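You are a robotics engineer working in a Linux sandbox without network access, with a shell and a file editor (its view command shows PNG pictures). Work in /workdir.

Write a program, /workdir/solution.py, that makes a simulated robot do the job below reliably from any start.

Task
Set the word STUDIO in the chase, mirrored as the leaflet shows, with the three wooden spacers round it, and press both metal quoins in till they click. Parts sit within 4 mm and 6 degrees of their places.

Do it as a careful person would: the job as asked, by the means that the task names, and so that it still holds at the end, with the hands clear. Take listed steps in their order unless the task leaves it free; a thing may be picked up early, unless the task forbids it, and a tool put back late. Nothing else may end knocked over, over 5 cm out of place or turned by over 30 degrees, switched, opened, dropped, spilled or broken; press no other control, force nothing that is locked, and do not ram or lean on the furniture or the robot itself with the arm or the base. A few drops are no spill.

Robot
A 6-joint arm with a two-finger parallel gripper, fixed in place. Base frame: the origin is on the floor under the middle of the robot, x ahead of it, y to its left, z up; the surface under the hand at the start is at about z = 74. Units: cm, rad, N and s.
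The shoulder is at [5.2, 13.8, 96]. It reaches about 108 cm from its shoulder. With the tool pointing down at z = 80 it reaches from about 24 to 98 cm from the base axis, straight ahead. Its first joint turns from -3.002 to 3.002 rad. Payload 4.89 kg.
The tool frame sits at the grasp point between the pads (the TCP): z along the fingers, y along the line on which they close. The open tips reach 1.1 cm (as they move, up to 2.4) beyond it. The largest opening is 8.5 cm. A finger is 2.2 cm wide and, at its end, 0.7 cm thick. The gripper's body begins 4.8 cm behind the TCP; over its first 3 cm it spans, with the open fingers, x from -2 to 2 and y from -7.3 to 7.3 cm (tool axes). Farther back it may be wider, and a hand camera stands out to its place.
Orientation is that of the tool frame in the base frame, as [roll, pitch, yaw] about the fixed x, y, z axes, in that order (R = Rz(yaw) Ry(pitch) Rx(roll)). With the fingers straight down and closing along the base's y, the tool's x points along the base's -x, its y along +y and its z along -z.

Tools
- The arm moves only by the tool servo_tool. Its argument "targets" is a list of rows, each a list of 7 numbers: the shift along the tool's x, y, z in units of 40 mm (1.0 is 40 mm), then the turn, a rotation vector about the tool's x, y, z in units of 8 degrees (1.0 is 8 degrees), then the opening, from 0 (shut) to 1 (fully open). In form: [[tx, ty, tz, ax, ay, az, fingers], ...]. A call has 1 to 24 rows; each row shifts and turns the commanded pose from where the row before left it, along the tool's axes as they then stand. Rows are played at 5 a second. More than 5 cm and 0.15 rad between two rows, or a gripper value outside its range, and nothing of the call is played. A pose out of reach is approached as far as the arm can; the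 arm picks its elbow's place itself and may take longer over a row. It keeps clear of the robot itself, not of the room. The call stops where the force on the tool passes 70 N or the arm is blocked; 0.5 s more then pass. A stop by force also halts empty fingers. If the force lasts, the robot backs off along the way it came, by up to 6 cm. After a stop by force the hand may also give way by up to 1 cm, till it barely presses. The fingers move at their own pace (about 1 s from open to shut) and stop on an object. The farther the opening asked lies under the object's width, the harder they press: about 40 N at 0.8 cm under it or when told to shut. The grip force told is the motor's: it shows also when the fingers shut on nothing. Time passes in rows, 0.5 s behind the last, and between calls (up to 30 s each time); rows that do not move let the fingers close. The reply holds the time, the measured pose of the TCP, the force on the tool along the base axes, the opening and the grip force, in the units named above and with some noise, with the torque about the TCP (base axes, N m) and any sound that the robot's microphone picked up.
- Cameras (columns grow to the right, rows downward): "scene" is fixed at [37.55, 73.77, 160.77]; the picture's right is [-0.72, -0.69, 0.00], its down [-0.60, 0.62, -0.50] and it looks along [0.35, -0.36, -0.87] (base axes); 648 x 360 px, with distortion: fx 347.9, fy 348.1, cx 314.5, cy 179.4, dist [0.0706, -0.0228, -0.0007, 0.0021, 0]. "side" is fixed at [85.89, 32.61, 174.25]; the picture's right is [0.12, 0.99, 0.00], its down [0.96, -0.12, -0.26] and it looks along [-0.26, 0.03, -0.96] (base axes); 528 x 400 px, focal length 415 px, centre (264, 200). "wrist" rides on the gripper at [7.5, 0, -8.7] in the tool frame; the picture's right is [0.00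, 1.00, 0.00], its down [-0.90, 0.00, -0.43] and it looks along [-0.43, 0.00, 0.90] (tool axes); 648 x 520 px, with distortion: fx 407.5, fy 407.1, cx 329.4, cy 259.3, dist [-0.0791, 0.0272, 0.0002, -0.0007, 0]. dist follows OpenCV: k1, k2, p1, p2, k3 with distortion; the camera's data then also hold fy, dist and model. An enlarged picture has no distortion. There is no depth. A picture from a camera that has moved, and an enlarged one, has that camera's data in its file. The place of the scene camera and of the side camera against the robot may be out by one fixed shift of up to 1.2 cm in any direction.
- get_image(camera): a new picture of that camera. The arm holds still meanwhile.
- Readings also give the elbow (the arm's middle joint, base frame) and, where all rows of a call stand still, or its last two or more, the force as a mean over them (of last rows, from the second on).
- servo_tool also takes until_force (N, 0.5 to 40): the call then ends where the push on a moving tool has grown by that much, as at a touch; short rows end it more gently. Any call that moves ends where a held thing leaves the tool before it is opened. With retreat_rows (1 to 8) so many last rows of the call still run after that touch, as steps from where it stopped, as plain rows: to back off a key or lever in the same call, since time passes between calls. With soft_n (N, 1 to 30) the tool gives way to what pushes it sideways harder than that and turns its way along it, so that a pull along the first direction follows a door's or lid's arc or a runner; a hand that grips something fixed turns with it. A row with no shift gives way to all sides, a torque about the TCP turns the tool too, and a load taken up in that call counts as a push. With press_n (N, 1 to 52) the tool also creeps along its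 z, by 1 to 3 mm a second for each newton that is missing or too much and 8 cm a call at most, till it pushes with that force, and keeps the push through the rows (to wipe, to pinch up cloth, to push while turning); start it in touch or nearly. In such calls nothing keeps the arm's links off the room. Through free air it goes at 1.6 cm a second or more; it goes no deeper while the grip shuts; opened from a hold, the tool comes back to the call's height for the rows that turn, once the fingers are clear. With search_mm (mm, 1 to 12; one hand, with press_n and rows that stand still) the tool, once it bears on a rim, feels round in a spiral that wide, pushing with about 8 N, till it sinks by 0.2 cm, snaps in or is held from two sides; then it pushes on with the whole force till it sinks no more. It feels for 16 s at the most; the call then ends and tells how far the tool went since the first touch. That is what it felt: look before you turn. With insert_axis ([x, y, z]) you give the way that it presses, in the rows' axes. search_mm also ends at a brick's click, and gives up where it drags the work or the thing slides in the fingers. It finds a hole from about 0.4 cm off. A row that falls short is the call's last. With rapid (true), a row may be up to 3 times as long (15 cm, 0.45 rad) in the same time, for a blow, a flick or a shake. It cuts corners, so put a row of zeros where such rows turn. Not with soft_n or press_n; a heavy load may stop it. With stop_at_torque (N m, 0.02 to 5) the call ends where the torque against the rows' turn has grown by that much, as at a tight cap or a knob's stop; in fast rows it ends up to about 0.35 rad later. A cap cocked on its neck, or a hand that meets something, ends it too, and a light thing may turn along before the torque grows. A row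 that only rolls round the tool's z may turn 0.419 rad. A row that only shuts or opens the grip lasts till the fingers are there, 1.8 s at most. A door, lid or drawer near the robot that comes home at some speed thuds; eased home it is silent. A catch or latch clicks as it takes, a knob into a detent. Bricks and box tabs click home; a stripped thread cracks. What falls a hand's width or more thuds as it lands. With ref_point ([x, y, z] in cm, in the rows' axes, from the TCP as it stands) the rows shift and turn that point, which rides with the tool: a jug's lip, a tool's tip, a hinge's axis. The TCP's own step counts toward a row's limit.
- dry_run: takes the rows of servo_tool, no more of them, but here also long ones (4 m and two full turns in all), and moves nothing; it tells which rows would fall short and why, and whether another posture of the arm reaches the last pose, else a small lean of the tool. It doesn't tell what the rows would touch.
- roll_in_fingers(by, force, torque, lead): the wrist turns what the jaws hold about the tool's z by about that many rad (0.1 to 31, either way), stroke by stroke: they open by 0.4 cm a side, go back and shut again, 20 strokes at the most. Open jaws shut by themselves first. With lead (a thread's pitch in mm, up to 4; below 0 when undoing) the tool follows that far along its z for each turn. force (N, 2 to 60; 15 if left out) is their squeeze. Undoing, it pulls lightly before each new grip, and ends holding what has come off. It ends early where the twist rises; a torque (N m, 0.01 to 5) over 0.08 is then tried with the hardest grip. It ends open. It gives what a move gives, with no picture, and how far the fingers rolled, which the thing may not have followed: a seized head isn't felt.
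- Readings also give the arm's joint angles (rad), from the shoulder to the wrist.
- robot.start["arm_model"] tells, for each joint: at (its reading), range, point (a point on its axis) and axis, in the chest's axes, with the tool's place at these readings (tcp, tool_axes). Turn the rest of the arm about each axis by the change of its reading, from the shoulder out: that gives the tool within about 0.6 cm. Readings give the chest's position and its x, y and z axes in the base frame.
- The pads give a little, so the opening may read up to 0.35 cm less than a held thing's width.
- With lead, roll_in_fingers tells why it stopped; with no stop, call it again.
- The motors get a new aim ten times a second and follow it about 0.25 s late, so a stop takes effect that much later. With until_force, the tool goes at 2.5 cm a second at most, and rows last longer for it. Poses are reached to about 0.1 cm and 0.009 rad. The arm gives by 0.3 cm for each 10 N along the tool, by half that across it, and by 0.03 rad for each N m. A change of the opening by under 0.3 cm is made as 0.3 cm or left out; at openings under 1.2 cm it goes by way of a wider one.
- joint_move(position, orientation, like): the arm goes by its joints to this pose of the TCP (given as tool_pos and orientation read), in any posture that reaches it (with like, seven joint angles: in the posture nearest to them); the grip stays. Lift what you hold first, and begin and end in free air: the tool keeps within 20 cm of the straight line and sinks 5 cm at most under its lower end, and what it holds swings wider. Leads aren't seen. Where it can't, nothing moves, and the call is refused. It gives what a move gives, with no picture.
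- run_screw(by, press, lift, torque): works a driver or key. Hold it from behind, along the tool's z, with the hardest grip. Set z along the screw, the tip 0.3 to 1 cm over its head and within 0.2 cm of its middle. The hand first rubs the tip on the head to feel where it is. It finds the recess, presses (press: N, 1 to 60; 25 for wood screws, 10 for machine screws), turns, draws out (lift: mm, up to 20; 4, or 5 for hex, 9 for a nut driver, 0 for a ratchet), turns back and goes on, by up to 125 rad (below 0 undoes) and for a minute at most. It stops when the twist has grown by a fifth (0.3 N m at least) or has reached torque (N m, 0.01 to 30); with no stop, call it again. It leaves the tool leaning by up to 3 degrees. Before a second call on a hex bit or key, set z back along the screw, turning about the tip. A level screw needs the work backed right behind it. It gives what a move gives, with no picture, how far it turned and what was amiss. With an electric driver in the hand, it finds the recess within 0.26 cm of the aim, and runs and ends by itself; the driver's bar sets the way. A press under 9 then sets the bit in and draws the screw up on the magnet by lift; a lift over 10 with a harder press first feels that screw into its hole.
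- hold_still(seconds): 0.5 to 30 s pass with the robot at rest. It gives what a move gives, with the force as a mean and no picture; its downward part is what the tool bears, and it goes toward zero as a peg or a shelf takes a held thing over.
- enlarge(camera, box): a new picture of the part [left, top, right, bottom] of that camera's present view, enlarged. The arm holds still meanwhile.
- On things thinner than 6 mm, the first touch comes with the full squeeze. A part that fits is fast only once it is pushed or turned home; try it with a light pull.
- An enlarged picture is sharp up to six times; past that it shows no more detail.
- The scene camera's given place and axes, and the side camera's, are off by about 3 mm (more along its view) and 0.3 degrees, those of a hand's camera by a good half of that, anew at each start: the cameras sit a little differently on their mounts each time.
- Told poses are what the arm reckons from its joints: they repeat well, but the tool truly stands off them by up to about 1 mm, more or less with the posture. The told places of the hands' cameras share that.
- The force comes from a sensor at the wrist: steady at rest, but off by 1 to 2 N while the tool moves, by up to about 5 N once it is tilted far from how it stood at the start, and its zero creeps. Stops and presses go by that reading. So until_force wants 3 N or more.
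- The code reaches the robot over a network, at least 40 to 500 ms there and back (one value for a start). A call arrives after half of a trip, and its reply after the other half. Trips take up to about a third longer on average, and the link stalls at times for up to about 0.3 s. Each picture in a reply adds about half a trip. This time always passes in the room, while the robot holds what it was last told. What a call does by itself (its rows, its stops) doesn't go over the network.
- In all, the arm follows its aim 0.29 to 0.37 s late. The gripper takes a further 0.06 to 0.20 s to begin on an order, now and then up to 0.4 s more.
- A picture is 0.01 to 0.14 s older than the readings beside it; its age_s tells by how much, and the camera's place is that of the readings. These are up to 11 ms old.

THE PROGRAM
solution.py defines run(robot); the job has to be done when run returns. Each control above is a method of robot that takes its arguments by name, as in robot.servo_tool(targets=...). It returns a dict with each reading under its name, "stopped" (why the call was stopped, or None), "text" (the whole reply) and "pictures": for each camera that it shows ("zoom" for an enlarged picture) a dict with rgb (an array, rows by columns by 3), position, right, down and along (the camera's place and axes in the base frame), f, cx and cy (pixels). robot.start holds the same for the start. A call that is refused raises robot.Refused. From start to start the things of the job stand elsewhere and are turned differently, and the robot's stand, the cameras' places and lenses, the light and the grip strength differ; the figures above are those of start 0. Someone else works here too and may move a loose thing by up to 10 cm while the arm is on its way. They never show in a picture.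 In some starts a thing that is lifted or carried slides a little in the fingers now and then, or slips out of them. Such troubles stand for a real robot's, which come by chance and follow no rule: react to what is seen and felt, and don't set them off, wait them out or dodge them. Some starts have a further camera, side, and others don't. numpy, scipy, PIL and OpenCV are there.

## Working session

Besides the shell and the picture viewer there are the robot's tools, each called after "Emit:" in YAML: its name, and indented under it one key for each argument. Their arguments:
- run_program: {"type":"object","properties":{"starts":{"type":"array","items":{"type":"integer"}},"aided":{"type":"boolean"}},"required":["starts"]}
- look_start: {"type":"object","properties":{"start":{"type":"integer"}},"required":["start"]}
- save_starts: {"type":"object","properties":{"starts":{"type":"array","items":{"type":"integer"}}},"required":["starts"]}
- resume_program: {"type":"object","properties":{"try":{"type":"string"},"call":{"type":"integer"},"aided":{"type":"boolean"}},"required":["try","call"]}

Start 0 reads:
t: 0.0
tool_pos: [53.67, 16.13, 108.6]
orientation: [3.141, 0.0, -3.141]
wrist_force: [0.0, 0.0, 0.0]
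ft_torque: [0.0, 0.0, 0.0]
grip_width: 8.53
grip_force: 0.0
joint angles: [0.058, -0.007, 0.0, 1.723, 1.716, 1.571, 0.058]
elbow: [5.7, 0.69, 138.5]
chest position: [0.01, 0.01, 96.0]
chest axes: [[1.0, 0.0, 0.0], [0.0, 1.0, 0.0], [0.0, 0.0, 1.0]]
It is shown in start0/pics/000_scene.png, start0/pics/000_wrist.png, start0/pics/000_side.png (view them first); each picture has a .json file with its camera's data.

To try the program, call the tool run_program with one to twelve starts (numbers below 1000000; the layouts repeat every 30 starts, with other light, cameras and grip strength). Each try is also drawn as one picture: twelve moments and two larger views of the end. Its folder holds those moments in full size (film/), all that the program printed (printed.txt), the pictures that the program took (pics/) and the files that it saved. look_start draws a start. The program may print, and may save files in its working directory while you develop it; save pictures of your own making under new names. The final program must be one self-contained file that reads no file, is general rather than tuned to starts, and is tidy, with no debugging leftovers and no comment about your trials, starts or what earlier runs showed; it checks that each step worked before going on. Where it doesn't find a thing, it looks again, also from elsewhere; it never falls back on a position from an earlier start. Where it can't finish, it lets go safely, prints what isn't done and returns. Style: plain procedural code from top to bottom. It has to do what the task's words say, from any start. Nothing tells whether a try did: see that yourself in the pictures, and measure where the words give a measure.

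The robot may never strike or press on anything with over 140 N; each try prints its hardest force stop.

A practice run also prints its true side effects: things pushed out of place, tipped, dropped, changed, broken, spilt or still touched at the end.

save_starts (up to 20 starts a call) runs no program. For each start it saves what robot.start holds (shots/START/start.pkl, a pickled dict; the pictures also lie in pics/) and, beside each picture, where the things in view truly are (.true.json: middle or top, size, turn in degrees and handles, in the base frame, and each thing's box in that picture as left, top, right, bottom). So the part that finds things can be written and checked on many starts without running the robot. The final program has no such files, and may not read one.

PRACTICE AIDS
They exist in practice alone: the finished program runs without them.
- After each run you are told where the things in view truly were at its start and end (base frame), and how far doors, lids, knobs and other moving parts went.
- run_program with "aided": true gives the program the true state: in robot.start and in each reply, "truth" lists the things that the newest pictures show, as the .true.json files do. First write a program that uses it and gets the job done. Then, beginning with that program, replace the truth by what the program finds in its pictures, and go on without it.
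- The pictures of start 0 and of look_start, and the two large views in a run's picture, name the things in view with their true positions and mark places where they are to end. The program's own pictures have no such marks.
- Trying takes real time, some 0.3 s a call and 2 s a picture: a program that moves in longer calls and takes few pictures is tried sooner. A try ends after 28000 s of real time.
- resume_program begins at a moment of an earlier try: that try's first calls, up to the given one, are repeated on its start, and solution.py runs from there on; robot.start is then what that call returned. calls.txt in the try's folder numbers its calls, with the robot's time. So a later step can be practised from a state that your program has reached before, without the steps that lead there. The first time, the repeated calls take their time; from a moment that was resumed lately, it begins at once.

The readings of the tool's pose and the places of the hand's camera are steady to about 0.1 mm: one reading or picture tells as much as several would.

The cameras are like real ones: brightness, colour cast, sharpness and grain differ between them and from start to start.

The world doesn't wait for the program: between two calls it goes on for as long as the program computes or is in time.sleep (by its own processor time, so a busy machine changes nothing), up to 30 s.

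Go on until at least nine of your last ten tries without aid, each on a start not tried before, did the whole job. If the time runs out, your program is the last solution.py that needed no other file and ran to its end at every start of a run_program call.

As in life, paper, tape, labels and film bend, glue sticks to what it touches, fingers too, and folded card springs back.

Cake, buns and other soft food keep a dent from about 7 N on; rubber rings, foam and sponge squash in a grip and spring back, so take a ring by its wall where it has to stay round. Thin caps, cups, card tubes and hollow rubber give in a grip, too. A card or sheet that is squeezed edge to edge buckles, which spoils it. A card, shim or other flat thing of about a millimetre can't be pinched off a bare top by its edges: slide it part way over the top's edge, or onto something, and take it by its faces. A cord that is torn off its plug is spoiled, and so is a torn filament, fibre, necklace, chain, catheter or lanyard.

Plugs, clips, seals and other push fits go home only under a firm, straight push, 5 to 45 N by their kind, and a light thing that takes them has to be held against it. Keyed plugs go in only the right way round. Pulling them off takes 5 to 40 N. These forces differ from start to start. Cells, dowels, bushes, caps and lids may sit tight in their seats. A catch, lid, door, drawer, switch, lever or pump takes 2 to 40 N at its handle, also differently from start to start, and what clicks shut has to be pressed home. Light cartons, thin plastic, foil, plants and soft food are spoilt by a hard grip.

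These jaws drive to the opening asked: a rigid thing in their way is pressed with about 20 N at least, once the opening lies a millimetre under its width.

```bash
cd /workdir && ls -laR . | head -50 && cat start0/pics/*.json; nproc; free -g; python3 -c "import cv2, scipy, numpy; print(cv2.__version__, scipy.__version__, numpy.__version__)"
```

```text
.:
total 16
drwxr-xr-x  4 agent agent 4096 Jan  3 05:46 .
drwxr-xr-x 22 root  root  4096 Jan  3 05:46 ..
drwxr-xr-x  2 agent agent 4096 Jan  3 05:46 pics
drwxr-xr-x  3 agent agent 4096 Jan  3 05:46 start0

./pics:
total 8
drwxr-xr-x 2 agent agent 4096 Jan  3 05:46 .
drwxr-xr-x 4 agent agent 4096 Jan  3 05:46 ..

./start0:
total 12
drwxr-xr-x 3 agent agent 4096 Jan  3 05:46 .
drwxr-xr-x 4 agent agent 4096 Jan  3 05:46 ..
drwxr-xr-x 2 agent agent 4096 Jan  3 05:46 pics

./start0/pics:
total 1076
drwxr-xr-x 2 agent agent   4096 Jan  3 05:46 .
drwxr-xr-x 3 agent agent   4096 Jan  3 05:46 ..
-rw-r--r-- 1 agent agent    274 Jan  1  1970 000_scene.json
-rw-r--r-- 1 agent agent 363484 Jan  1  1970 000_scene.png
-rw-r--r-- 1 agent agent    194 Jan  1  1970 000_side.json
-rw-r--r-- 1 agent agent 312651 Jan  1  1970 000_side.png
-rw-r--r-- 1 agent agent    272 Jan  1  1970 000_wrist.json
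-rw-r--r-- 1 agent agent 400279 Jan  1  1970 000_wrist.png
{"position": [37.55, 73.77, 160.77], "right": [-0.7205, -0.6934, 0.0], "down": [-0.6012, 0.6247, -0.4984], "along": [0.3456, -0.3591, -0.867], "f": 347.9, "cx": 314.5, "cy": 179.4, "fy": 348.1, "dist": [0.0706, -0.0228, -0.0007, 0.0021, 0], "model": "radial", "age_s": 0.14}{"position": [85.89, 32.61, 174.25], "right": [0.1195, 0.9928, 0.0], "down": [0.9581, -0.1153, -0.2621], "along": [-0.2603, 0.0313, -0.965], "f": 415.1, "cx": 264.0, "cy": 200.0, "age_s": 0.128}{"position": [46.23, 16.08, 117.33], "right": [0.0002, 1.0, 0.0014], "down": [0.9026, -0.0007, 0.4305], "along": [0.4305, 0.0012, -0.9026], "f": 407.5, "cx": 329.4, "cy": 259.3, "fy": 407.1, "dist": [-0.0791, 0.0272, 0.0002, -0.0007, 0], "model": "radial", "age_s": 0.133}2
               total        used        free      shared  buff/cache   available
Mem:               3           0           3           0           0           3
Swap:              0           0           0
4.12.0 1.16.1 2.3.5
```

View /workdir/start0/pics/000_scene.png

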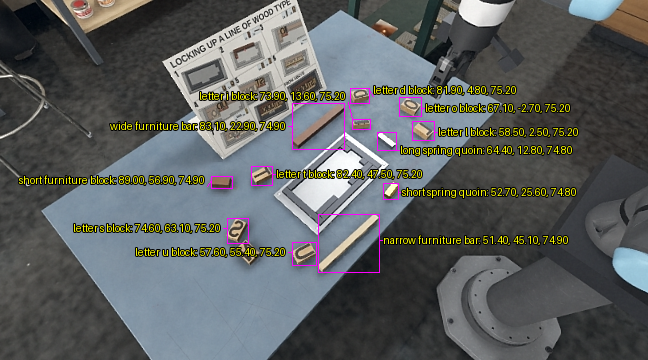

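View /workdir/start0/pics/000_wrist.png

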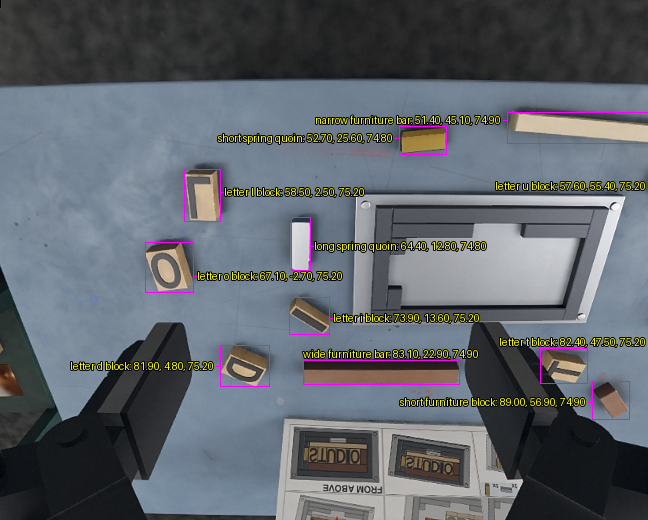

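View /workdir/start0/pics/000_side.png

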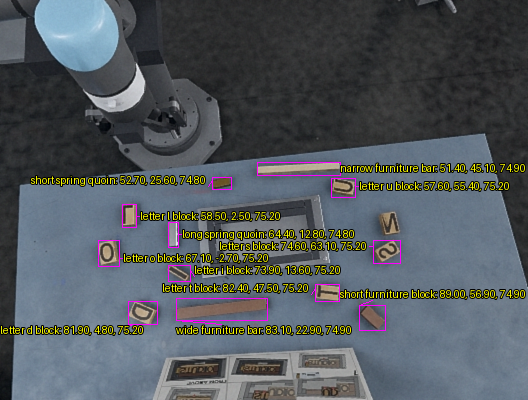

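Emit:
save_starts:
  starts: [0,1,2,3,4,5,6,7,8,9,10,11,12,13,14]

```text
shots/0: start.pkl, pics/000_scene.true.json, pics/000_wrist.true.json, pics/000_side.true.json
shots/1: start.pkl, pics/000_scene.true.json, pics/000_wrist.true.json, pics/000_side.true.json
shots/2: start.pkl, pics/000_scene.true.json, pics/000_wrist.true.json, pics/000_side.true.json
shots/3: start.pkl, pics/000_scene.true.json, pics/000_wrist.true.json, pics/000_side.true.json
shots/4: start.pkl, pics/000_scene.true.json, pics/000_wrist.true.json, pics/000_side.true.json
shots/5: start.pkl, pics/000_scene.true.json, pics/000_wrist.true.json, pics/000_side.true.json
shots/6: start.pkl, pics/000_scene.true.json, pics/000_wrist.true.json, pics/000_side.true.json
shots/7: start.pkl, pics/000_scene.true.json, pics/000_wrist.true.json, pics/000_side.true.json
shots/8: start.pkl, pics/000_scene.true.json, pics/000_wrist.true.json, pics/000_side.true.json
shots/9: start.pkl, pics/000_scene.true.json, pics/000_wrist.true.json, pics/000_side.true.json
shots/10: start.pkl, pics/000_scene.true.json, pics/000_wrist.true.json, pics/000_side.true.json
shots/11: start.pkl, pics/000_scene.true.json, pics/000_wrist.true.json, pics/000_side.true.json
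shots/12: start.pkl, pics/000_scene.true.json, pics/000_wrist.true.json, pics/000_side.true.json
shots/13: start.pkl, pics/000_scene.true.json, pics/000_wrist.true.json, pics/000_side.true.json
shots/14: start.pkl, pics/000_scene.true.json, pics/000_wrist.true.json, pics/000_side.true.json
```

```bash
cd /workdir && ls shots/0 shots/0/pics; cat shots/0/pics/000_scene.true.json; echo; python3 -c "
import pickle
d=pickle.load(open('shots/0/start.pkl','rb'))
for k,v in d.items():
    if k!='pictures': print(k,':',v)
for k,v in d['pictures'].items():
    print(k,{a:(b if a!='rgb' else b.shape) for a,b in v.items()})
"
```

```text
shots/0:
pics
start.pkl

shots/0/pics:
000_scene.json
000_scene.png
000_scene.true.json
000_side.json
000_side.png
000_side.true.json
000_wrist.json
000_wrist.png
000_wrist.true.json
{"time_s": 0.0, "things": [{"name": "wide furniture bar", "centre": [83.1, 22.9, 74.9], "size": [20.6, 2.5, 1.9], "yaw": -91.0, "tilt": 0, "foot_top_z": [74.0, 75.9], "box": [292, 103, 344, 149]}, {"name": "narrow furniture bar", "centre": [51.4, 45.1, 74.9], "size": [20.6, 1.7, 1.9], "yaw": 87.0, "tilt": 0, "foot_top_z": [74.0, 75.9], "box": [318, 214, 379, 272]}, {"name": "short furniture block", "centre": [89.0, 56.9, 74.9], "size": [2.5, 5.1, 1.9], "yaw": -50.0, "tilt": 0, "foot_top_z": [74.0, 75.9], "box": [211, 176, 232, 188]}, {"name": "letter o block", "centre": [67.1, -2.7, 75.2], "size": [3.6, 5.1, 2.3], "yaw": 97.0, "tilt": 0, "foot_top_z": [74.0, 76.3], "box": [399, 97, 421, 116]}, {"name": "letter i block", "centre": [73.9, 13.6, 75.2], "size": [1.4, 5.1, 2.3], "yaw": -37.0, "tilt": 0, "foot_top_z": [74.0, 76.3], "box": [352, 119, 370, 129]}, {"name": "letter d block", "centre": [81.9, 4.8, 75.2], "size": [3.4, 5.1, 2.3], "yaw": 151.0, "tilt": 0, "foot_top_z":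 [74.0, 76.3], "box": [350, 88, 369, 103]}, {"name": "letter u block", "centre": [57.6, 55.4, 75.2], "size": [3.3, 5.1, 2.3], "yaw": 162.0, "tilt": 0, "foot_top_z": [74.0, 76.3], "box": [292, 242, 316, 265]}, {"name": "letter t block", "centre": [82.4, 47.5, 75.2], "size": [3.1, 5.1, 2.3], "yaw": 166.0, "tilt": 0, "foot_top_z": [74.0, 76.3], "box": [251, 166, 272, 185]}, {"name": "letter s block", "centre": [74.6, 63.1, 75.2], "size": [3.1, 5.1, 2.3], "yaw": -158.0, "tilt": 0, "foot_top_z": [74.0, 76.3], "box": [227, 218, 248, 243]}, {"name": "short spring quoin", "centre": [52.7, 25.6, 74.8], "size": [1.7, 4.4, 2.1], "yaw": -174.0, "tilt": 90, "foot_top_z": [74.0, 75.7], "box": [383, 183, 398, 199]}, {"name": "long spring quoin", "centre": [64.4, 12.8, 74.8], "size": [5.8, 1.7, 2.1], "yaw": 177.0, "tilt": 90, "foot_top_z": [74.0, 75.7], "box": [377, 132, 396, 150]}, {"name": "letter l block", "centre": [58.5, 2.5, 75.2], "size": [2.8, 5.1, 2.3], "yaw": -92.0, "tilt": 0, "foot_top_z": [74.0, 76.3], "box": [412, 121, 434, 140]}]}
stopped : None
text : t: 0.0
tool_pos: [53.67, 16.13, 108.6]
orientation: [3.141, 0.0, -3.141]
wrist_force: [0.0, 0.0, 0.0]
ft_torque: [0.0, 0.0, 0.0]
grip_width: 8.53
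grip_force: 0.0
joint angles: [0.058, -0.007, 0.0, 1.723, 1.716, 1.571, 0.058]
elbow: [5.7, 0.69, 138.5]
chest position: [0.01, 0.01, 96.0]
chest axes: [[1.0, 0.0, 0.0], [0.0, 1.0, 0.0], [0.0, 0.0, 1.0]]
t : 0.0
tool_pos : [53.67, 16.13, 108.6]
orientation : [3.141, 0.0, -3.141]
wrist_force : [0.0, 0.0, 0.0]
ft_torque : [0.0, 0.0, 0.0]
grip_width : 8.53
grip_force : 0.0
joint angles : [0.058, -0.007, 0.0, 1.723, 1.716, 1.571, 0.058]
elbow : [5.7, 0.69, 138.5]
chest position : [0.01, 0.01, 96.0]
chest axes : [[1.0, 0.0, 0.0], [0.0, 1.0, 0.0], [0.0, 0.0, 1.0]]
arm_model : {'at': [0.05707, -0.00611, 0.0, 1.72264, 1.71618, 1.5708, 0.05707], 'range': [[-2.96706, 2.96706], [-1.65806, 1.95477], [0.0, 0.0], [0.03491, 2.86234], [-1.15192, 4.76475], [-2.96706, 2.96706], [-3.05433, 3.05433]], 'point': [[6.0, 0.0, 0.0], [5.21, 13.78, 0.0], [5.21, 13.78, 0.0], [5.7, 0.68, 42.5], [44.42, 2.89, 36.81], [43.7, 15.57, 36.81], [53.68, 16.14, 26.8]], 'axis': [[0.0, 0.0, 1.0], [-0.057, 0.9984, 0.0], [0.0, 0.0, 0.0], [-0.057, 0.9984, 0.0], [0.057, -0.9984, 0.0], [-0.9984, -0.057, 0.0003], [-0.0003, 0.0, -1.0]], 'slides': [False, False, False, False, False, False, False], 'tcp': [53.67, 16.14, 12.6], 'tool_axes': [[-1.0, 0.0, 0.0003], [0.0, 1.0, 0.0], [-0.0003, 0.0, -1.0]]}
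scene {'position': array([ 37.55,  73.77, 160.77]), 'right': array([-0.7205, -0.6934,  0.    ]), 'down': array([-0.6012,  0.6247, -0.4984]), 'along': array([ 0.3456, -0.3591, -0.867 ]), 'f': 347.9, 'cx': 314.5, 'cy': 179.4, 'fy': 348.1, 'dist': array([ 0.0706, -0.0228, -0.0007,  0.0021,  0.    ]), 'model': 'radial', 'age_s': 0.14, 'rgb': (360, 648, 3)}
wrist {'position': array([ 46.23,  16.08, 117.33]), 'right': array([2.0e-04, 1.0e+00, 1.4e-03]), 'down': array([ 9.026e-01, -7.000e-04,  4.305e-01]), 'along': array([ 0.4305,  0.0012, -0.9026]), 'f': 407.5, 'cx': 329.4, 'cy': 259.3, 'fy': 407.1, 'dist': array([-0.0791,  0.0272,  0.0002, -0.0007,  0.    ]), 'model': 'radial', 'age_s': 0.133, 'rgb': (520, 648, 3)}
side {'position': array([ 85.89,  32.61, 174.25]), 'right': array([0.1195, 0.9928, 0.    ]), 'down': array([ 0.9581, -0.1153, -0.2621]), 'along': array([-0.2603,  0.0313, -0.965 ]), 'f': 415.1, 'cx': 264.0, 'cy': 200.0, 'age_s': 0.128, 'rgb': (400, 528, 3)}
```

Emit:
save_starts:
  starts: [15,16,17,18,19,20,21,22,23,24,25,26,27,28,29]

```text
shots/15: start.pkl, pics/000_scene.true.json, pics/000_wrist.true.json, pics/000_side.true.json
shots/16: start.pkl, pics/000_scene.true.json, pics/000_wrist.true.json, pics/000_side.true.json
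shots/17: start.pkl, pics/000_scene.true.json, pics/000_wrist.true.json, pics/000_side.true.json
shots/18: start.pkl, pics/000_scene.true.json, pics/000_wrist.true.json, pics/000_side.true.json
shots/19: start.pkl, pics/000_scene.true.json, pics/000_wrist.true.json, pics/000_side.true.json
shots/20: start.pkl, pics/000_scene.true.json, pics/000_wrist.true.json, pics/000_side.true.json
shots/21: start.pkl, pics/000_scene.true.json, pics/000_wrist.true.json, pics/000_side.true.json
shots/22: start.pkl, pics/000_scene.true.json, pics/000_wrist.true.json, pics/000_side.true.json
shots/23: start.pkl, pics/000_scene.true.json, pics/000_wrist.true.json, pics/000_side.true.json
shots/24: start.pkl, pics/000_scene.true.json, pics/000_wrist.true.json, pics/000_side.true.json
shots/25: start.pkl, pics/000_scene.true.json, pics/000_wrist.true.json, pics/000_side.true.json
shots/26: start.pkl, pics/000_scene.true.json, pics/000_wrist.true.json, pics/000_side.true.json
shots/27: start.pkl, pics/000_scene.true.json, pics/000_wrist.true.json, pics/000_side.true.json
shots/28: start.pkl, pics/000_scene.true.json, pics/000_wrist.true.json, pics/000_side.true.json
shots/29: start.pkl, pics/000_scene.true.json, pics/000_wrist.true.json, pics/000_side.true.json
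```

```bash
cd /workdir && mkdir -p dev v && cat > dev/mont.py <<'E'
import pickle,numpy as np,cv2,sys
def mont(cam,ss,name,cols=3):
    ims=[]
    for s in ss:
        d=pickle.load(open(f'shots/{s}/start.pkl','rb'))
        if cam in d['pictures']:
            im=d['pictures'][cam]['rgb'][:,:,::-1].copy()
        else: im=np.zeros((100,100,3),np.uint8)
        cv2.putText(im,str(s),(5,20),0,0.7,(0,255,255),2); ims.append(im)
    H=max(i.shape[0] for i in ims);W=max(i.shape[1] for i in ims)
    out=np.zeros((H*((len(ims)+cols-1)//cols),W*cols,3),np.uint8)
    for k,i in enumerate(ims): out[k//cols*H:k//cols*H+i.shape[0],k%cols*W:k%cols*W+i.shape[1]]=i
    cv2.imwrite(name,out)
mont('scene',range(0,12),'v/m_scene.png'); mont('wrist',range(0,9),'v/m_wrist.png')
for s in range(30):
    d=pickle.load(open(f'shots/{s}/start.pkl','rb'))
    print(s,d['tool_pos'],d['orientation'],d['chest position'],{k:(v['rgb'].shape[:2],v['f'],v['position'].tolist()) for k,v in d['pictures'].items()})
E
python3 dev/mont.py
```

```text
0 [53.67, 16.13, 108.6] [3.141, 0.0, -3.141] [0.01, 0.01, 96.0] {'scene': ((360, 648), 347.9, [37.55, 73.77, 160.77]), 'wrist': ((520, 648), 407.5, [46.23, 16.08, 117.33]), 'side': ((400, 528), 415.1, [85.89, 32.61, 174.25])}
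1 [56.01, -1.43, 104.39] [3.141, -0.001, -3.141] [0.01, -0.0, 95.98] {'scene': ((360, 648), 409.2, [30.21, 78.69, 153.49]), 'wrist': ((520, 648), 407.5, [48.59, -1.46, 113.1]), 'side': ((400, 528), 528.9, [23.03, 55.34, 208.36])}
2 [34.38, 31.74, 101.02] [3.142, 0.002, 3.141] [-0.01, 0.0, 95.97] {'scene': ((360, 648), 386.3, [40.61, 92.73, 156.87]), 'wrist': ((520, 648), 407.5, [26.91, 31.68, 109.72]), 'side': ((400, 528), 477.9, [41.2, 32.27, 184.08])}
3 [54.95, -8.64, 106.17] [-3.142, 0.0, -3.142] [0.01, 0.01, 95.99] {'scene': ((360, 648), 398.8, [32.31, 90.23, 142.56]), 'wrist': ((520, 648), 407.5, [47.5, -8.68, 114.88]), 'side': ((400, 528), 549.5, [22.28, 30.35, 209.09])}
4 [20.75, 40.39, 107.86] [3.14, 0.002, 3.142] [-0.01, 0.0, 95.99] {'scene': ((360, 648), 393.6, [38.44, -41.54, 150.65]), 'wrist': ((520, 648), 407.5, [13.3, 40.32, 116.57]), 'side': ((400, 528), 549.5, [47.16, 29.83, 182.62])}
5 [30.78, 33.72, 99.31] [-3.141, 0.0, -3.141] [-0.01, 0.0, 96.0] {'scene': ((360, 648), 475.3, [4.09, 84.54, 140.93]), 'wrist': ((520, 648), 407.5, [23.32, 33.65, 108.0]), 'side': ((400, 528), 514.4, [24.75, 24.35, 178.49])}
6 [51.48, -10.52, 100.4] [-3.142, 0.0, -3.14] [0.0, -0.01, 95.99] {'scene': ((360, 648), 364.8, [12.38, 80.76, 156.28]), 'wrist': ((520, 648), 407.5, [44.05, -10.59, 109.12]), 'side': ((400, 528), 457.0, [32.05, 22.59, 182.69])}
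7 [36.01, 52.13, 103.13] [-3.142, -0.002, 3.141] [-0.0, 0.01, 96.0] {'scene': ((360, 648), 428.4, [30.9, 88.67, 162.47]), 'wrist': ((520, 648), 407.5, [28.57, 52.12, 111.86]), 'side': ((400, 528), 549.5, [46.1, 29.63, 186.92])}
8 [54.17, 14.49, 107.31] [3.14, 0.0, 3.141] [-0.01, 0.0, 95.99] {'scene': ((360, 648), 475.3, [3.47, 114.78, 165.41]), 'wrist': ((520, 648), 407.5, [46.72, 14.43, 116.03]), 'side': ((400, 528), 549.5, [65.84, 17.71, 221.33])}
9 [60.86, 0.8, 104.48] [-3.142, 0.0, -3.141] [-0.0, 0.01, 96.01] {'scene': ((360, 648), 475.3, [7.47, 78.07, 140.16]), 'wrist': ((520, 648), 407.5, [53.39, 0.73, 113.17]), 'side': ((400, 528), 469.4, [30.94, 31.81, 176.94])}
10 [35.15, 26.5, 102.91] [3.142, -0.002, -3.14] [0.01, 0.01, 96.02] {'scene': ((360, 648), 408.8, [37.39, -41.64, 139.69]), 'wrist': ((520, 648), 407.5, [27.69, 26.43, 111.64]), 'side': ((400, 528), 428.6, [40.15, 39.74, 179.14])}
11 [53.45, 16.83, 103.36] [3.141, 0.0, -3.14] [-0.01, -0.0, 95.99] {'scene': ((360, 648), 424.5, [30.05, 87.1, 153.12]), 'wrist': ((520, 648), 407.5, [46.01, 16.77, 112.05]), 'side': ((400, 528), 488.4, [63.3, 15.13, 213.64])}
12 [45.88, -13.04, 100.02] [-3.14, 0.0, -3.14] [0.01, 0.01, 96.0] {'scene': ((360, 648), 401.3, [28.57, 98.16, 143.71]), 'wrist': ((520, 648), 407.5, [38.41, -13.09, 108.7]), 'side': ((400, 528), 430.6, [36.55, 28.69, 181.65])}
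13 [46.09, -8.2, 105.03] [-3.14, 0.0, -3.138] [0.0, 0.0, 96.01] {'scene': ((360, 648), 415.7, [21.8, 107.85, 145.38]), 'wrist': ((520, 648), 407.5, [38.63, -8.28, 113.76]), 'side': ((400, 528), 345.9, [42.89, 62.86, 183.5])}
14 [56.57, 14.08, 105.07] [3.141, 0.0, 3.142] [0.01, 0.01, 95.99] {'scene': ((360, 648), 475.3, [14.75, 118.67, 168.59]), 'wrist': ((520, 648), 407.5, [49.1, 14.05, 113.76]), 'side': ((400, 528), 391.2, [39.52, 45.57, 181.34])}
15 [55.98, -12.39, 103.64] [-3.14, 0.003, -3.14] [0.0, 0.02, 96.01] {'scene': ((360, 648), 363.8, [18.73, 88.97, 151.92]), 'wrist': ((520, 648), 407.5, [48.49, -12.45, 112.3]), 'side': ((400, 528), 460.6, [39.19, 22.18, 184.12])}
16 [27.35, 34.3, 108.03] [-3.141, 0.0, -3.142] [0.0, -0.01, 96.0] {'scene': ((360, 648), 475.3, [13.36, -74.3, 163.58]), 'wrist': ((520, 648), 407.5, [19.91, 34.28, 116.74]), 'side': ((400, 528), 396.2, [46.56, 40.72, 178.95])}
17 [31.13, 30.03, 105.52] [-3.142, 0.0, 3.142] [-0.0, 0.01, 95.99] {'scene': ((360, 648), 453.7, [45.15, 107.72, 143.81]), 'wrist': ((520, 648), 407.5, [23.67, 30.01, 114.25]), 'side': ((400, 528), 514.3, [33.31, 24.4, 179.78])}
18 [54.36, 13.58, 98.47] [-3.14, 0.0, -3.141] [-0.01, -0.01, 95.99] {'scene': ((360, 648), 423.9, [23.07, 92.25, 151.28]), 'wrist': ((520, 648), 407.5, [46.9, 13.55, 107.2]), 'side': ((400, 528), 456.5, [78.68, 39.29, 180.49])}
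19 [36.82, 28.2, 101.92] [3.141, -0.002, -3.14] [-0.01, 0.01, 96.02] {'scene': ((360, 648), 365.5, [33.11, -54.38, 142.78]), 'wrist': ((520, 648), 407.5, [29.4, 28.14, 110.62]), 'side': ((400, 528), 461.5, [38.47, 15.08, 183.12])}
20 [52.34, -14.06, 102.51] [3.142, 0.0, -3.142] [-0.01, -0.0, 96.01] {'scene': ((360, 648), 475.3, [14.87, 101.88, 185.01]), 'wrist': ((520, 648), 407.5, [44.9, -14.12, 111.23]), 'side': ((400, 528), 319.9, [65.54, 18.96, 187.14])}
21 [29.1, 52.73, 104.17] [3.14, 0.0, 3.141] [-0.01, 0.0, 96.0] {'scene': ((360, 648), 399.0, [48.36, -50.15, 148.67]), 'wrist': ((520, 648), 407.5, [21.64, 52.68, 112.88]), 'side': ((400, 528), 520.6, [39.48, 31.45, 186.86])}
22 [55.99, 1.96, 102.65] [-3.141, 0.0, -3.141] [-0.0, -0.01, 96.0] {'scene': ((360, 648), 382.7, [39.29, 101.26, 140.87]), 'wrist': ((520, 648), 407.5, [48.54, 1.91, 111.38]), 'side': ((400, 528), 549.5, [11.23, 43.98, 209.79])}
23 [39.86, 38.44, 108.41] [3.141, 0.0, -3.141] [0.01, 0.03, 96.01] {'scene': ((360, 648), 354.7, [19.79, -31.57, 140.72]), 'wrist': ((520, 648), 407.5, [32.4, 38.4, 117.12]), 'side': ((400, 528), 355.7, [66.76, 34.34, 182.2])}
24 [16.7, 47.36, 104.14] [3.14, 0.002, 3.142] [-0.0, 0.01, 95.99] {'scene': ((360, 648), 475.3, [8.79, -22.92, 160.67]), 'wrist': ((520, 648), 407.5, [9.24, 47.27, 112.82]), 'side': ((400, 528), 507.5, [32.55, 42.29, 187.61])}
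25 [53.63, 12.79, 106.7] [-3.14, 0.0, -3.142] [-0.0, -0.01, 96.0] {'scene': ((360, 648), 475.3, [-9.95, 90.34, 139.23]), 'wrist': ((520, 648), 407.5, [46.17, 12.75, 115.4]), 'side': ((400, 528), 487.7, [27.79, 56.15, 181.2])}
26 [49.84, -11.23, 102.5] [-3.14, 0.002, 3.141] [0.01, -0.01, 96.01] {'scene': ((360, 648), 401.7, [39.33, 102.58, 142.57]), 'wrist': ((520, 648), 407.5, [42.41, -11.28, 111.18]), 'side': ((400, 528), 421.1, [43.77, 35.62, 182.52])}
27 [22.44, 56.21, 105.54] [3.142, 0.0, -3.142] [0.0, 0.01, 96.01] {'scene': ((360, 648), 475.3, [13.06, -38.21, 145.06]), 'wrist': ((520, 648), 407.5, [14.98, 56.15, 114.24]), 'side': ((400, 528), 547.8, [36.56, 3.86, 186.06])}
28 [41.4, 28.76, 99.27] [3.142, -0.002, -3.14] [-0.02, -0.01, 96.0] {'scene': ((360, 648), 475.3, [11.36, -72.39, 177.26]), 'wrist': ((520, 648), 407.5, [33.98, 28.68, 107.98]), 'side': ((400, 528), 446.8, [31.03, 32.85, 188.35])}
29 [55.31, 8.7, 101.16] [-3.141, 0.0, 3.142] [0.0, 0.01, 96.0] {'scene': ((360, 648), 475.3, [16.87, 104.1, 180.05]), 'wrist': ((520, 648), 407.5, [47.86, 8.68, 109.86]), 'side': ((400, 528), 549.5, [10.76, 29.69, 207.74])}
```

View /workdir/v/m_scene.png

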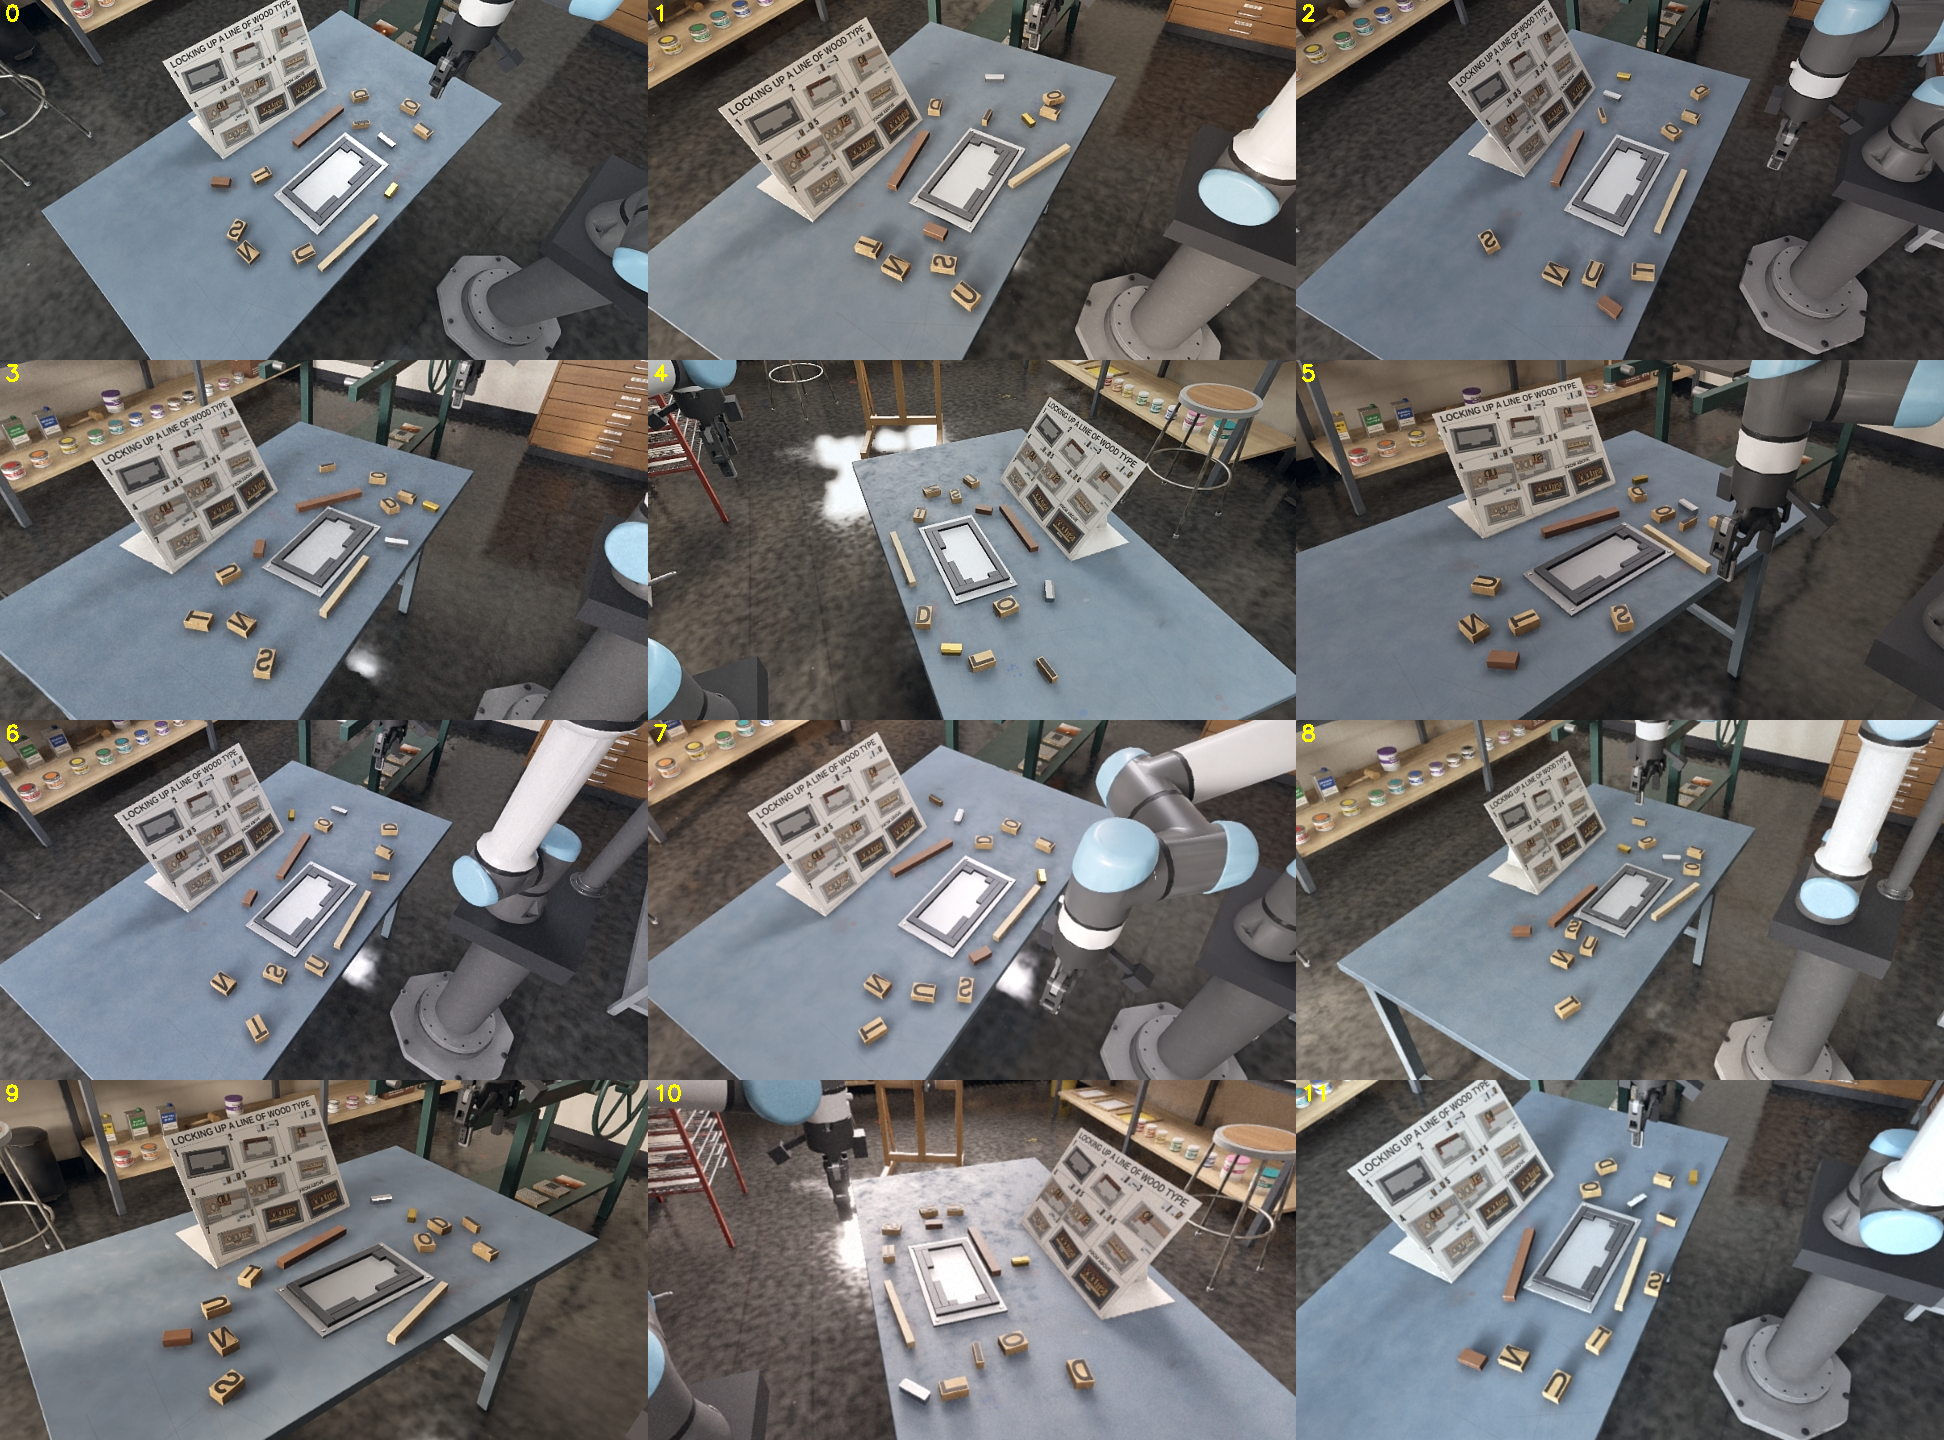

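View /workdir/v/m_wrist.png

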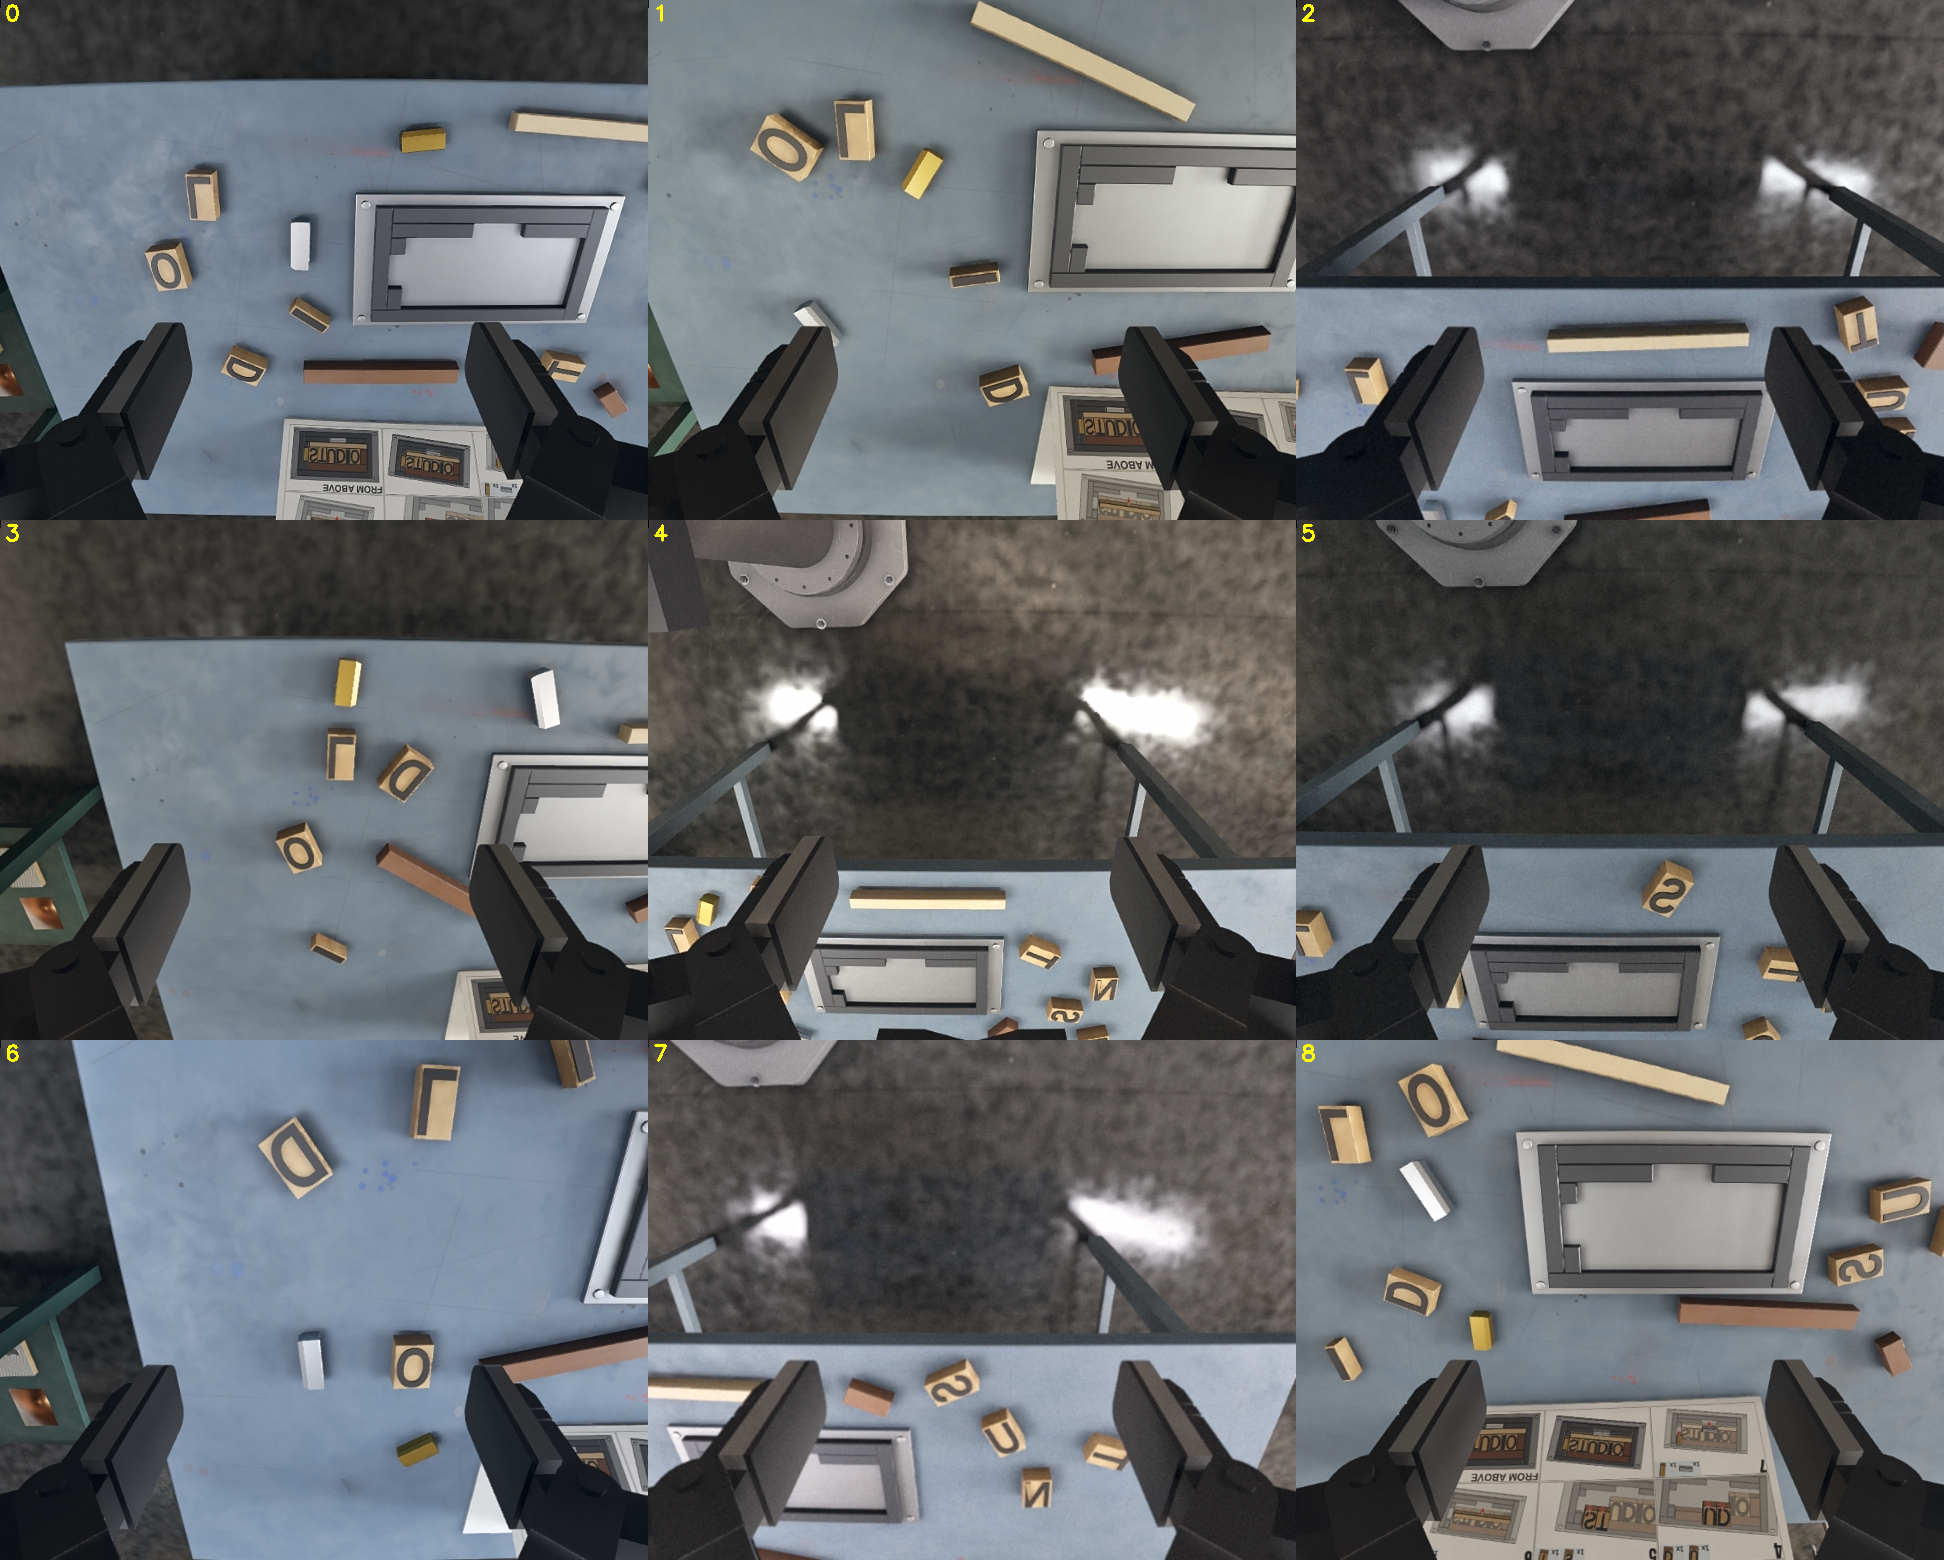

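```bash
cd /workdir && cat > dev/truth.py <<'E'
import json,glob,collections
import numpy as np
def truth(s):
    T={}
    for f in sorted(glob.glob(f'/workdir/shots/{s}/pics/*.true.json')):
        j=json.load(open(f))
        for t in j['things']: T[t['name']]=t
    return T
if __name__=='__main__':
    A=collections.defaultdict(list)
    for s in range(30):
        for n,t in truth(s).items(): A[n].append((s,t))
    for n,l in A.items():
        c=np.array([t['centre'] for s,t in l])
        print(n,len(l),c.min(0),c.max(0),set(tuple(t['size']) for s,t in l),set(t['tilt'] for s,t in l),set(tuple(t['foot_top_z']) for s,t in l), set(k for s,t in l for k in t))
        print('   yaws',[int(t['yaw']) for s,t in l])
E
python3 dev/truth.py
cat > solution.py <<'E'
import numpy as np, pickle
def run(robot):
    r=robot.enlarge(camera='scene',box=[155,0,335,165])
    r=robot.joint_move(position=[72,33,108],orientation=[3.14159,0,3.14159])
    print(r['text'])
    r=robot.get_image(camera='wrist')
    print(r['text'], r.keys())
    r=robot.joint_move(position=[82,33,104],orientation=[3.14159,0.6,3.14159])
    print(r['text'])
    r=robot.get_image(camera='wrist')
    print(r.get('truth'))
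E
```

```text
wide furniture bar 30 [54.  -2.9 74.9] [90.3 53.6 74.9] {(20.6, 2.5, 1.9)} {0} {(74.0, 75.9)} {'foot_top_z', 'size', 'yaw', 'name', 'tilt', 'box', 'centre'}
   yaws [-91, 99, -79, -123, -91, 77, 103, -106, -93, -81, -90, 107, -117, -71, 130, -75, -112, 110, -3, 79, 160, -88, 64, -175, -95, -95, 113, -67, 100, -119]
narrow furniture bar 30 [37.9  7.8 74.9] [60.7 55.7 74.9] {(20.6, 1.7, 1.9)} {0} {(74.0, 75.9)} {'foot_top_z', 'size', 'yaw', 'name', 'tilt', 'box', 'centre'}
   yaws [87, 68, 92, -89, -90, -4, 97, 88, 77, 104, 95, 96, 79, -154, -92, -100, 79, -102, -103, -98, 72, -88, -89, -180, -95, -16, -98, 96, -98, 71]
short furniture block 30 [46.7 29.4 74.9] [89.  80.3 74.9] {(2.5, 5.1, 1.9)} {0} {(74.0, 75.9)} {'foot_top_z', 'size', 'yaw', 'name', 'tilt', 'box', 'centre'}
   yaws [-50, 95, -100, -149, 52, 132, -162, 156, 123, 152, -100, 91, 60, -16, -20, -39, 161, 28, -32, 59, -48, 11, -28, -134, 95, -175, -34, 22, 1, -43]
letter o block 30 [ 36.2 -19.   75.2] [98.7 30.9 75.2] {(3.6, 5.1, 2.3)} {0} {(74.0, 76.3)} {'foot_top_z', 'size', 'yaw', 'name', 'tilt', 'box', 'centre'}
   yaws [97, -37, -110, 112, 95, -9, 91, -85, 112, -120, -86, -53, -25, 61, 76, 38, -8, 168, 178, 133, -32, 158, 112, -24, -161, 1, -56, -32, 79, -133]
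letter i block 30 [ 39.6 -22.7  75.2] [102.6  29.1  75.2] {(1.4, 5.1, 2.3)} {0} {(74.0, 76.3)} {'foot_top_z', 'size', 'yaw', 'name', 'tilt', 'box', 'centre'}
   yaws [-37, -172, 41, 146, -172, -1, -62, 83, -81, -100, -8, 83, 77, 59, -60, 79, -174, 80, -4, -116, 120, 158, 74, 88, 28, 40, 179, 5, -59, -174]
letter d block 30 [ 45.  -19.7  75.2] [101.4  33.   75.2] {(3.4, 5.1, 2.3)} {0} {(74.0, 76.3)} {'foot_top_z', 'size', 'yaw', 'name', 'tilt', 'box', 'centre'}
   yaws [151, -158, 157, 56, 157, -114, 125, 121, -24, 86, -9, 140, 61, -143, -75, 170, -141, -120, 39, -125, 100, 106, -47, -81, -107, 111, -163, -150, -13, 157]
letter u block 30 [37.6 30.4 75.2] [85.3 68.9 75.2] {(3.3, 5.1, 2.3)} {0} {(74.0, 76.3)} {'foot_top_z', 'size', 'yaw', 'name', 'tilt', 'box', 'centre'}
   yaws [162, -101, -174, -19, 14, -56, -87, 117, -166, -6, 76, -3, 148, -22, 158, -120, -123, -11, -146, -36, -79, 123, -139, 52, -44, 7, 177, -96, -3, -92]
letter t block 30 [39.2 41.5 75.2] [82.4 75.5 75.2] {(3.1, 5.1, 2.3)} {0} {(74.0, 76.3)} {'foot_top_z', 'size', 'yaw', 'name', 'tilt', 'box', 'centre'}
   yaws [166, 98, -69, -68, -29, -10, 68, -21, 161, -150, 173, 171, -158, -48, 51, 12, -66, -165, -68, 159, -40, 62, -136, -76, 74, -102, -47, 130, -28, -170]
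letter s block 30 [36.3 26.7 75.2] [86.5 75.6 75.2] {(3.1, 5.1, 2.3)} {0} {(74.0, 76.3)} {'foot_top_z', 'size', 'yaw', 'name', 'tilt', 'box', 'centre'}
   yaws [-158, -70, 61, -155, 170, 63, 102, -153, -165, 15, -110, 4, 91, 57, 48, 50, -46, -58, -162, 168, 103, -80, -151, 68, 35, -176, -121, 7, -61, -6]
short spring quoin 30 [ 45.3 -15.4  74.8] [98.8 34.3 74.8] {(1.7, 4.4, 2.1)} {90} {(74.0, 75.7)} {'foot_top_z', 'size', 'yaw', 'name', 'tilt', 'box', 'centre'}
   yaws [-174, -123, 102, 84, -113, -18, 33, 36, 88, -139, -97, 15, 87, -38, -168, -83, -43, -70, -8, -92, -120, 10, -109, -136, 135, -27, 98, -20, -66, 29]
long spring quoin 30 [ 41.6 -19.4  74.8] [91.8 29.8 74.8] {(5.8, 1.7, 2.1)} {90} {(74.0, 75.7)} {'foot_top_z', 'size', 'yaw', 'name', 'tilt', 'box', 'centre'}
   yaws [177, 29, -1, -159, -118, -7, -175, 111, 26, 68, -47, -115, -16, -70, 62, 126, -66, -72, -78, -20, 179, -108, 154, 143, -78, 15, 89, 73, -34, 138]
letter l block 19 [ 43.5 -12.5  75.2] [63.5  2.5 75.2] {(2.8, 5.1, 2.3)} {0} {(74.0, 76.3)} {'foot_top_z', 'size', 'yaw', 'name', 'tilt', 'box', 'centre'}
   yaws [-92, -92, -92, -92, -92, -92, -92, -92, -92, -92, -92, -92, -92, -92, -92, -92, -92, -92, -92]
leaflet 2 [87.5 11.2 87.3] [90.9 22.  87.3] {(42.0, 19.3, 26.5)} {0} {(74.0, 100.5)} {'foot_top_z', 'size', 'yaw', 'name', 'tilt', 'box', 'centre'}
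   yaws [-87, -95]
letter n block 1 [58.  50.  75.2] [58.  50.  75.2] {(3.5, 5.1, 2.3)} {0} {(74.0, 76.3)} {'foot_top_z', 'size', 'yaw', 'name', 'tilt', 'box', 'centre'}
   yaws [-88]
```

Emit:
look_start:
  start: 8

```text
t: 0.0
tool_pos: [54.17, 14.49, 107.31]
orientation: [3.14, 0.0, 3.141]
wrist_force: [0.0, 0.0, 0.0]
ft_torque: [0.0, 0.0, 0.0]
grip_width: 8.51
grip_force: 0.1
joint angles: [0.021, -0.002, 0.0, 1.752, 1.749, 1.569, 0.021]
elbow: [5.9, 0.7, 138.5]
chest position: [-0.01, 0.0, 95.99]
chest axes: [[1.0, 0.0, 0.0], [0.0, 1.0, 0.0], [0.0, 0.0, 1.0]]
pictures: runs/003_start8/pics/000_scene.png, runs/003_start8/pics/000_wrist.png, runs/003_start8/pics/000_side.png
```

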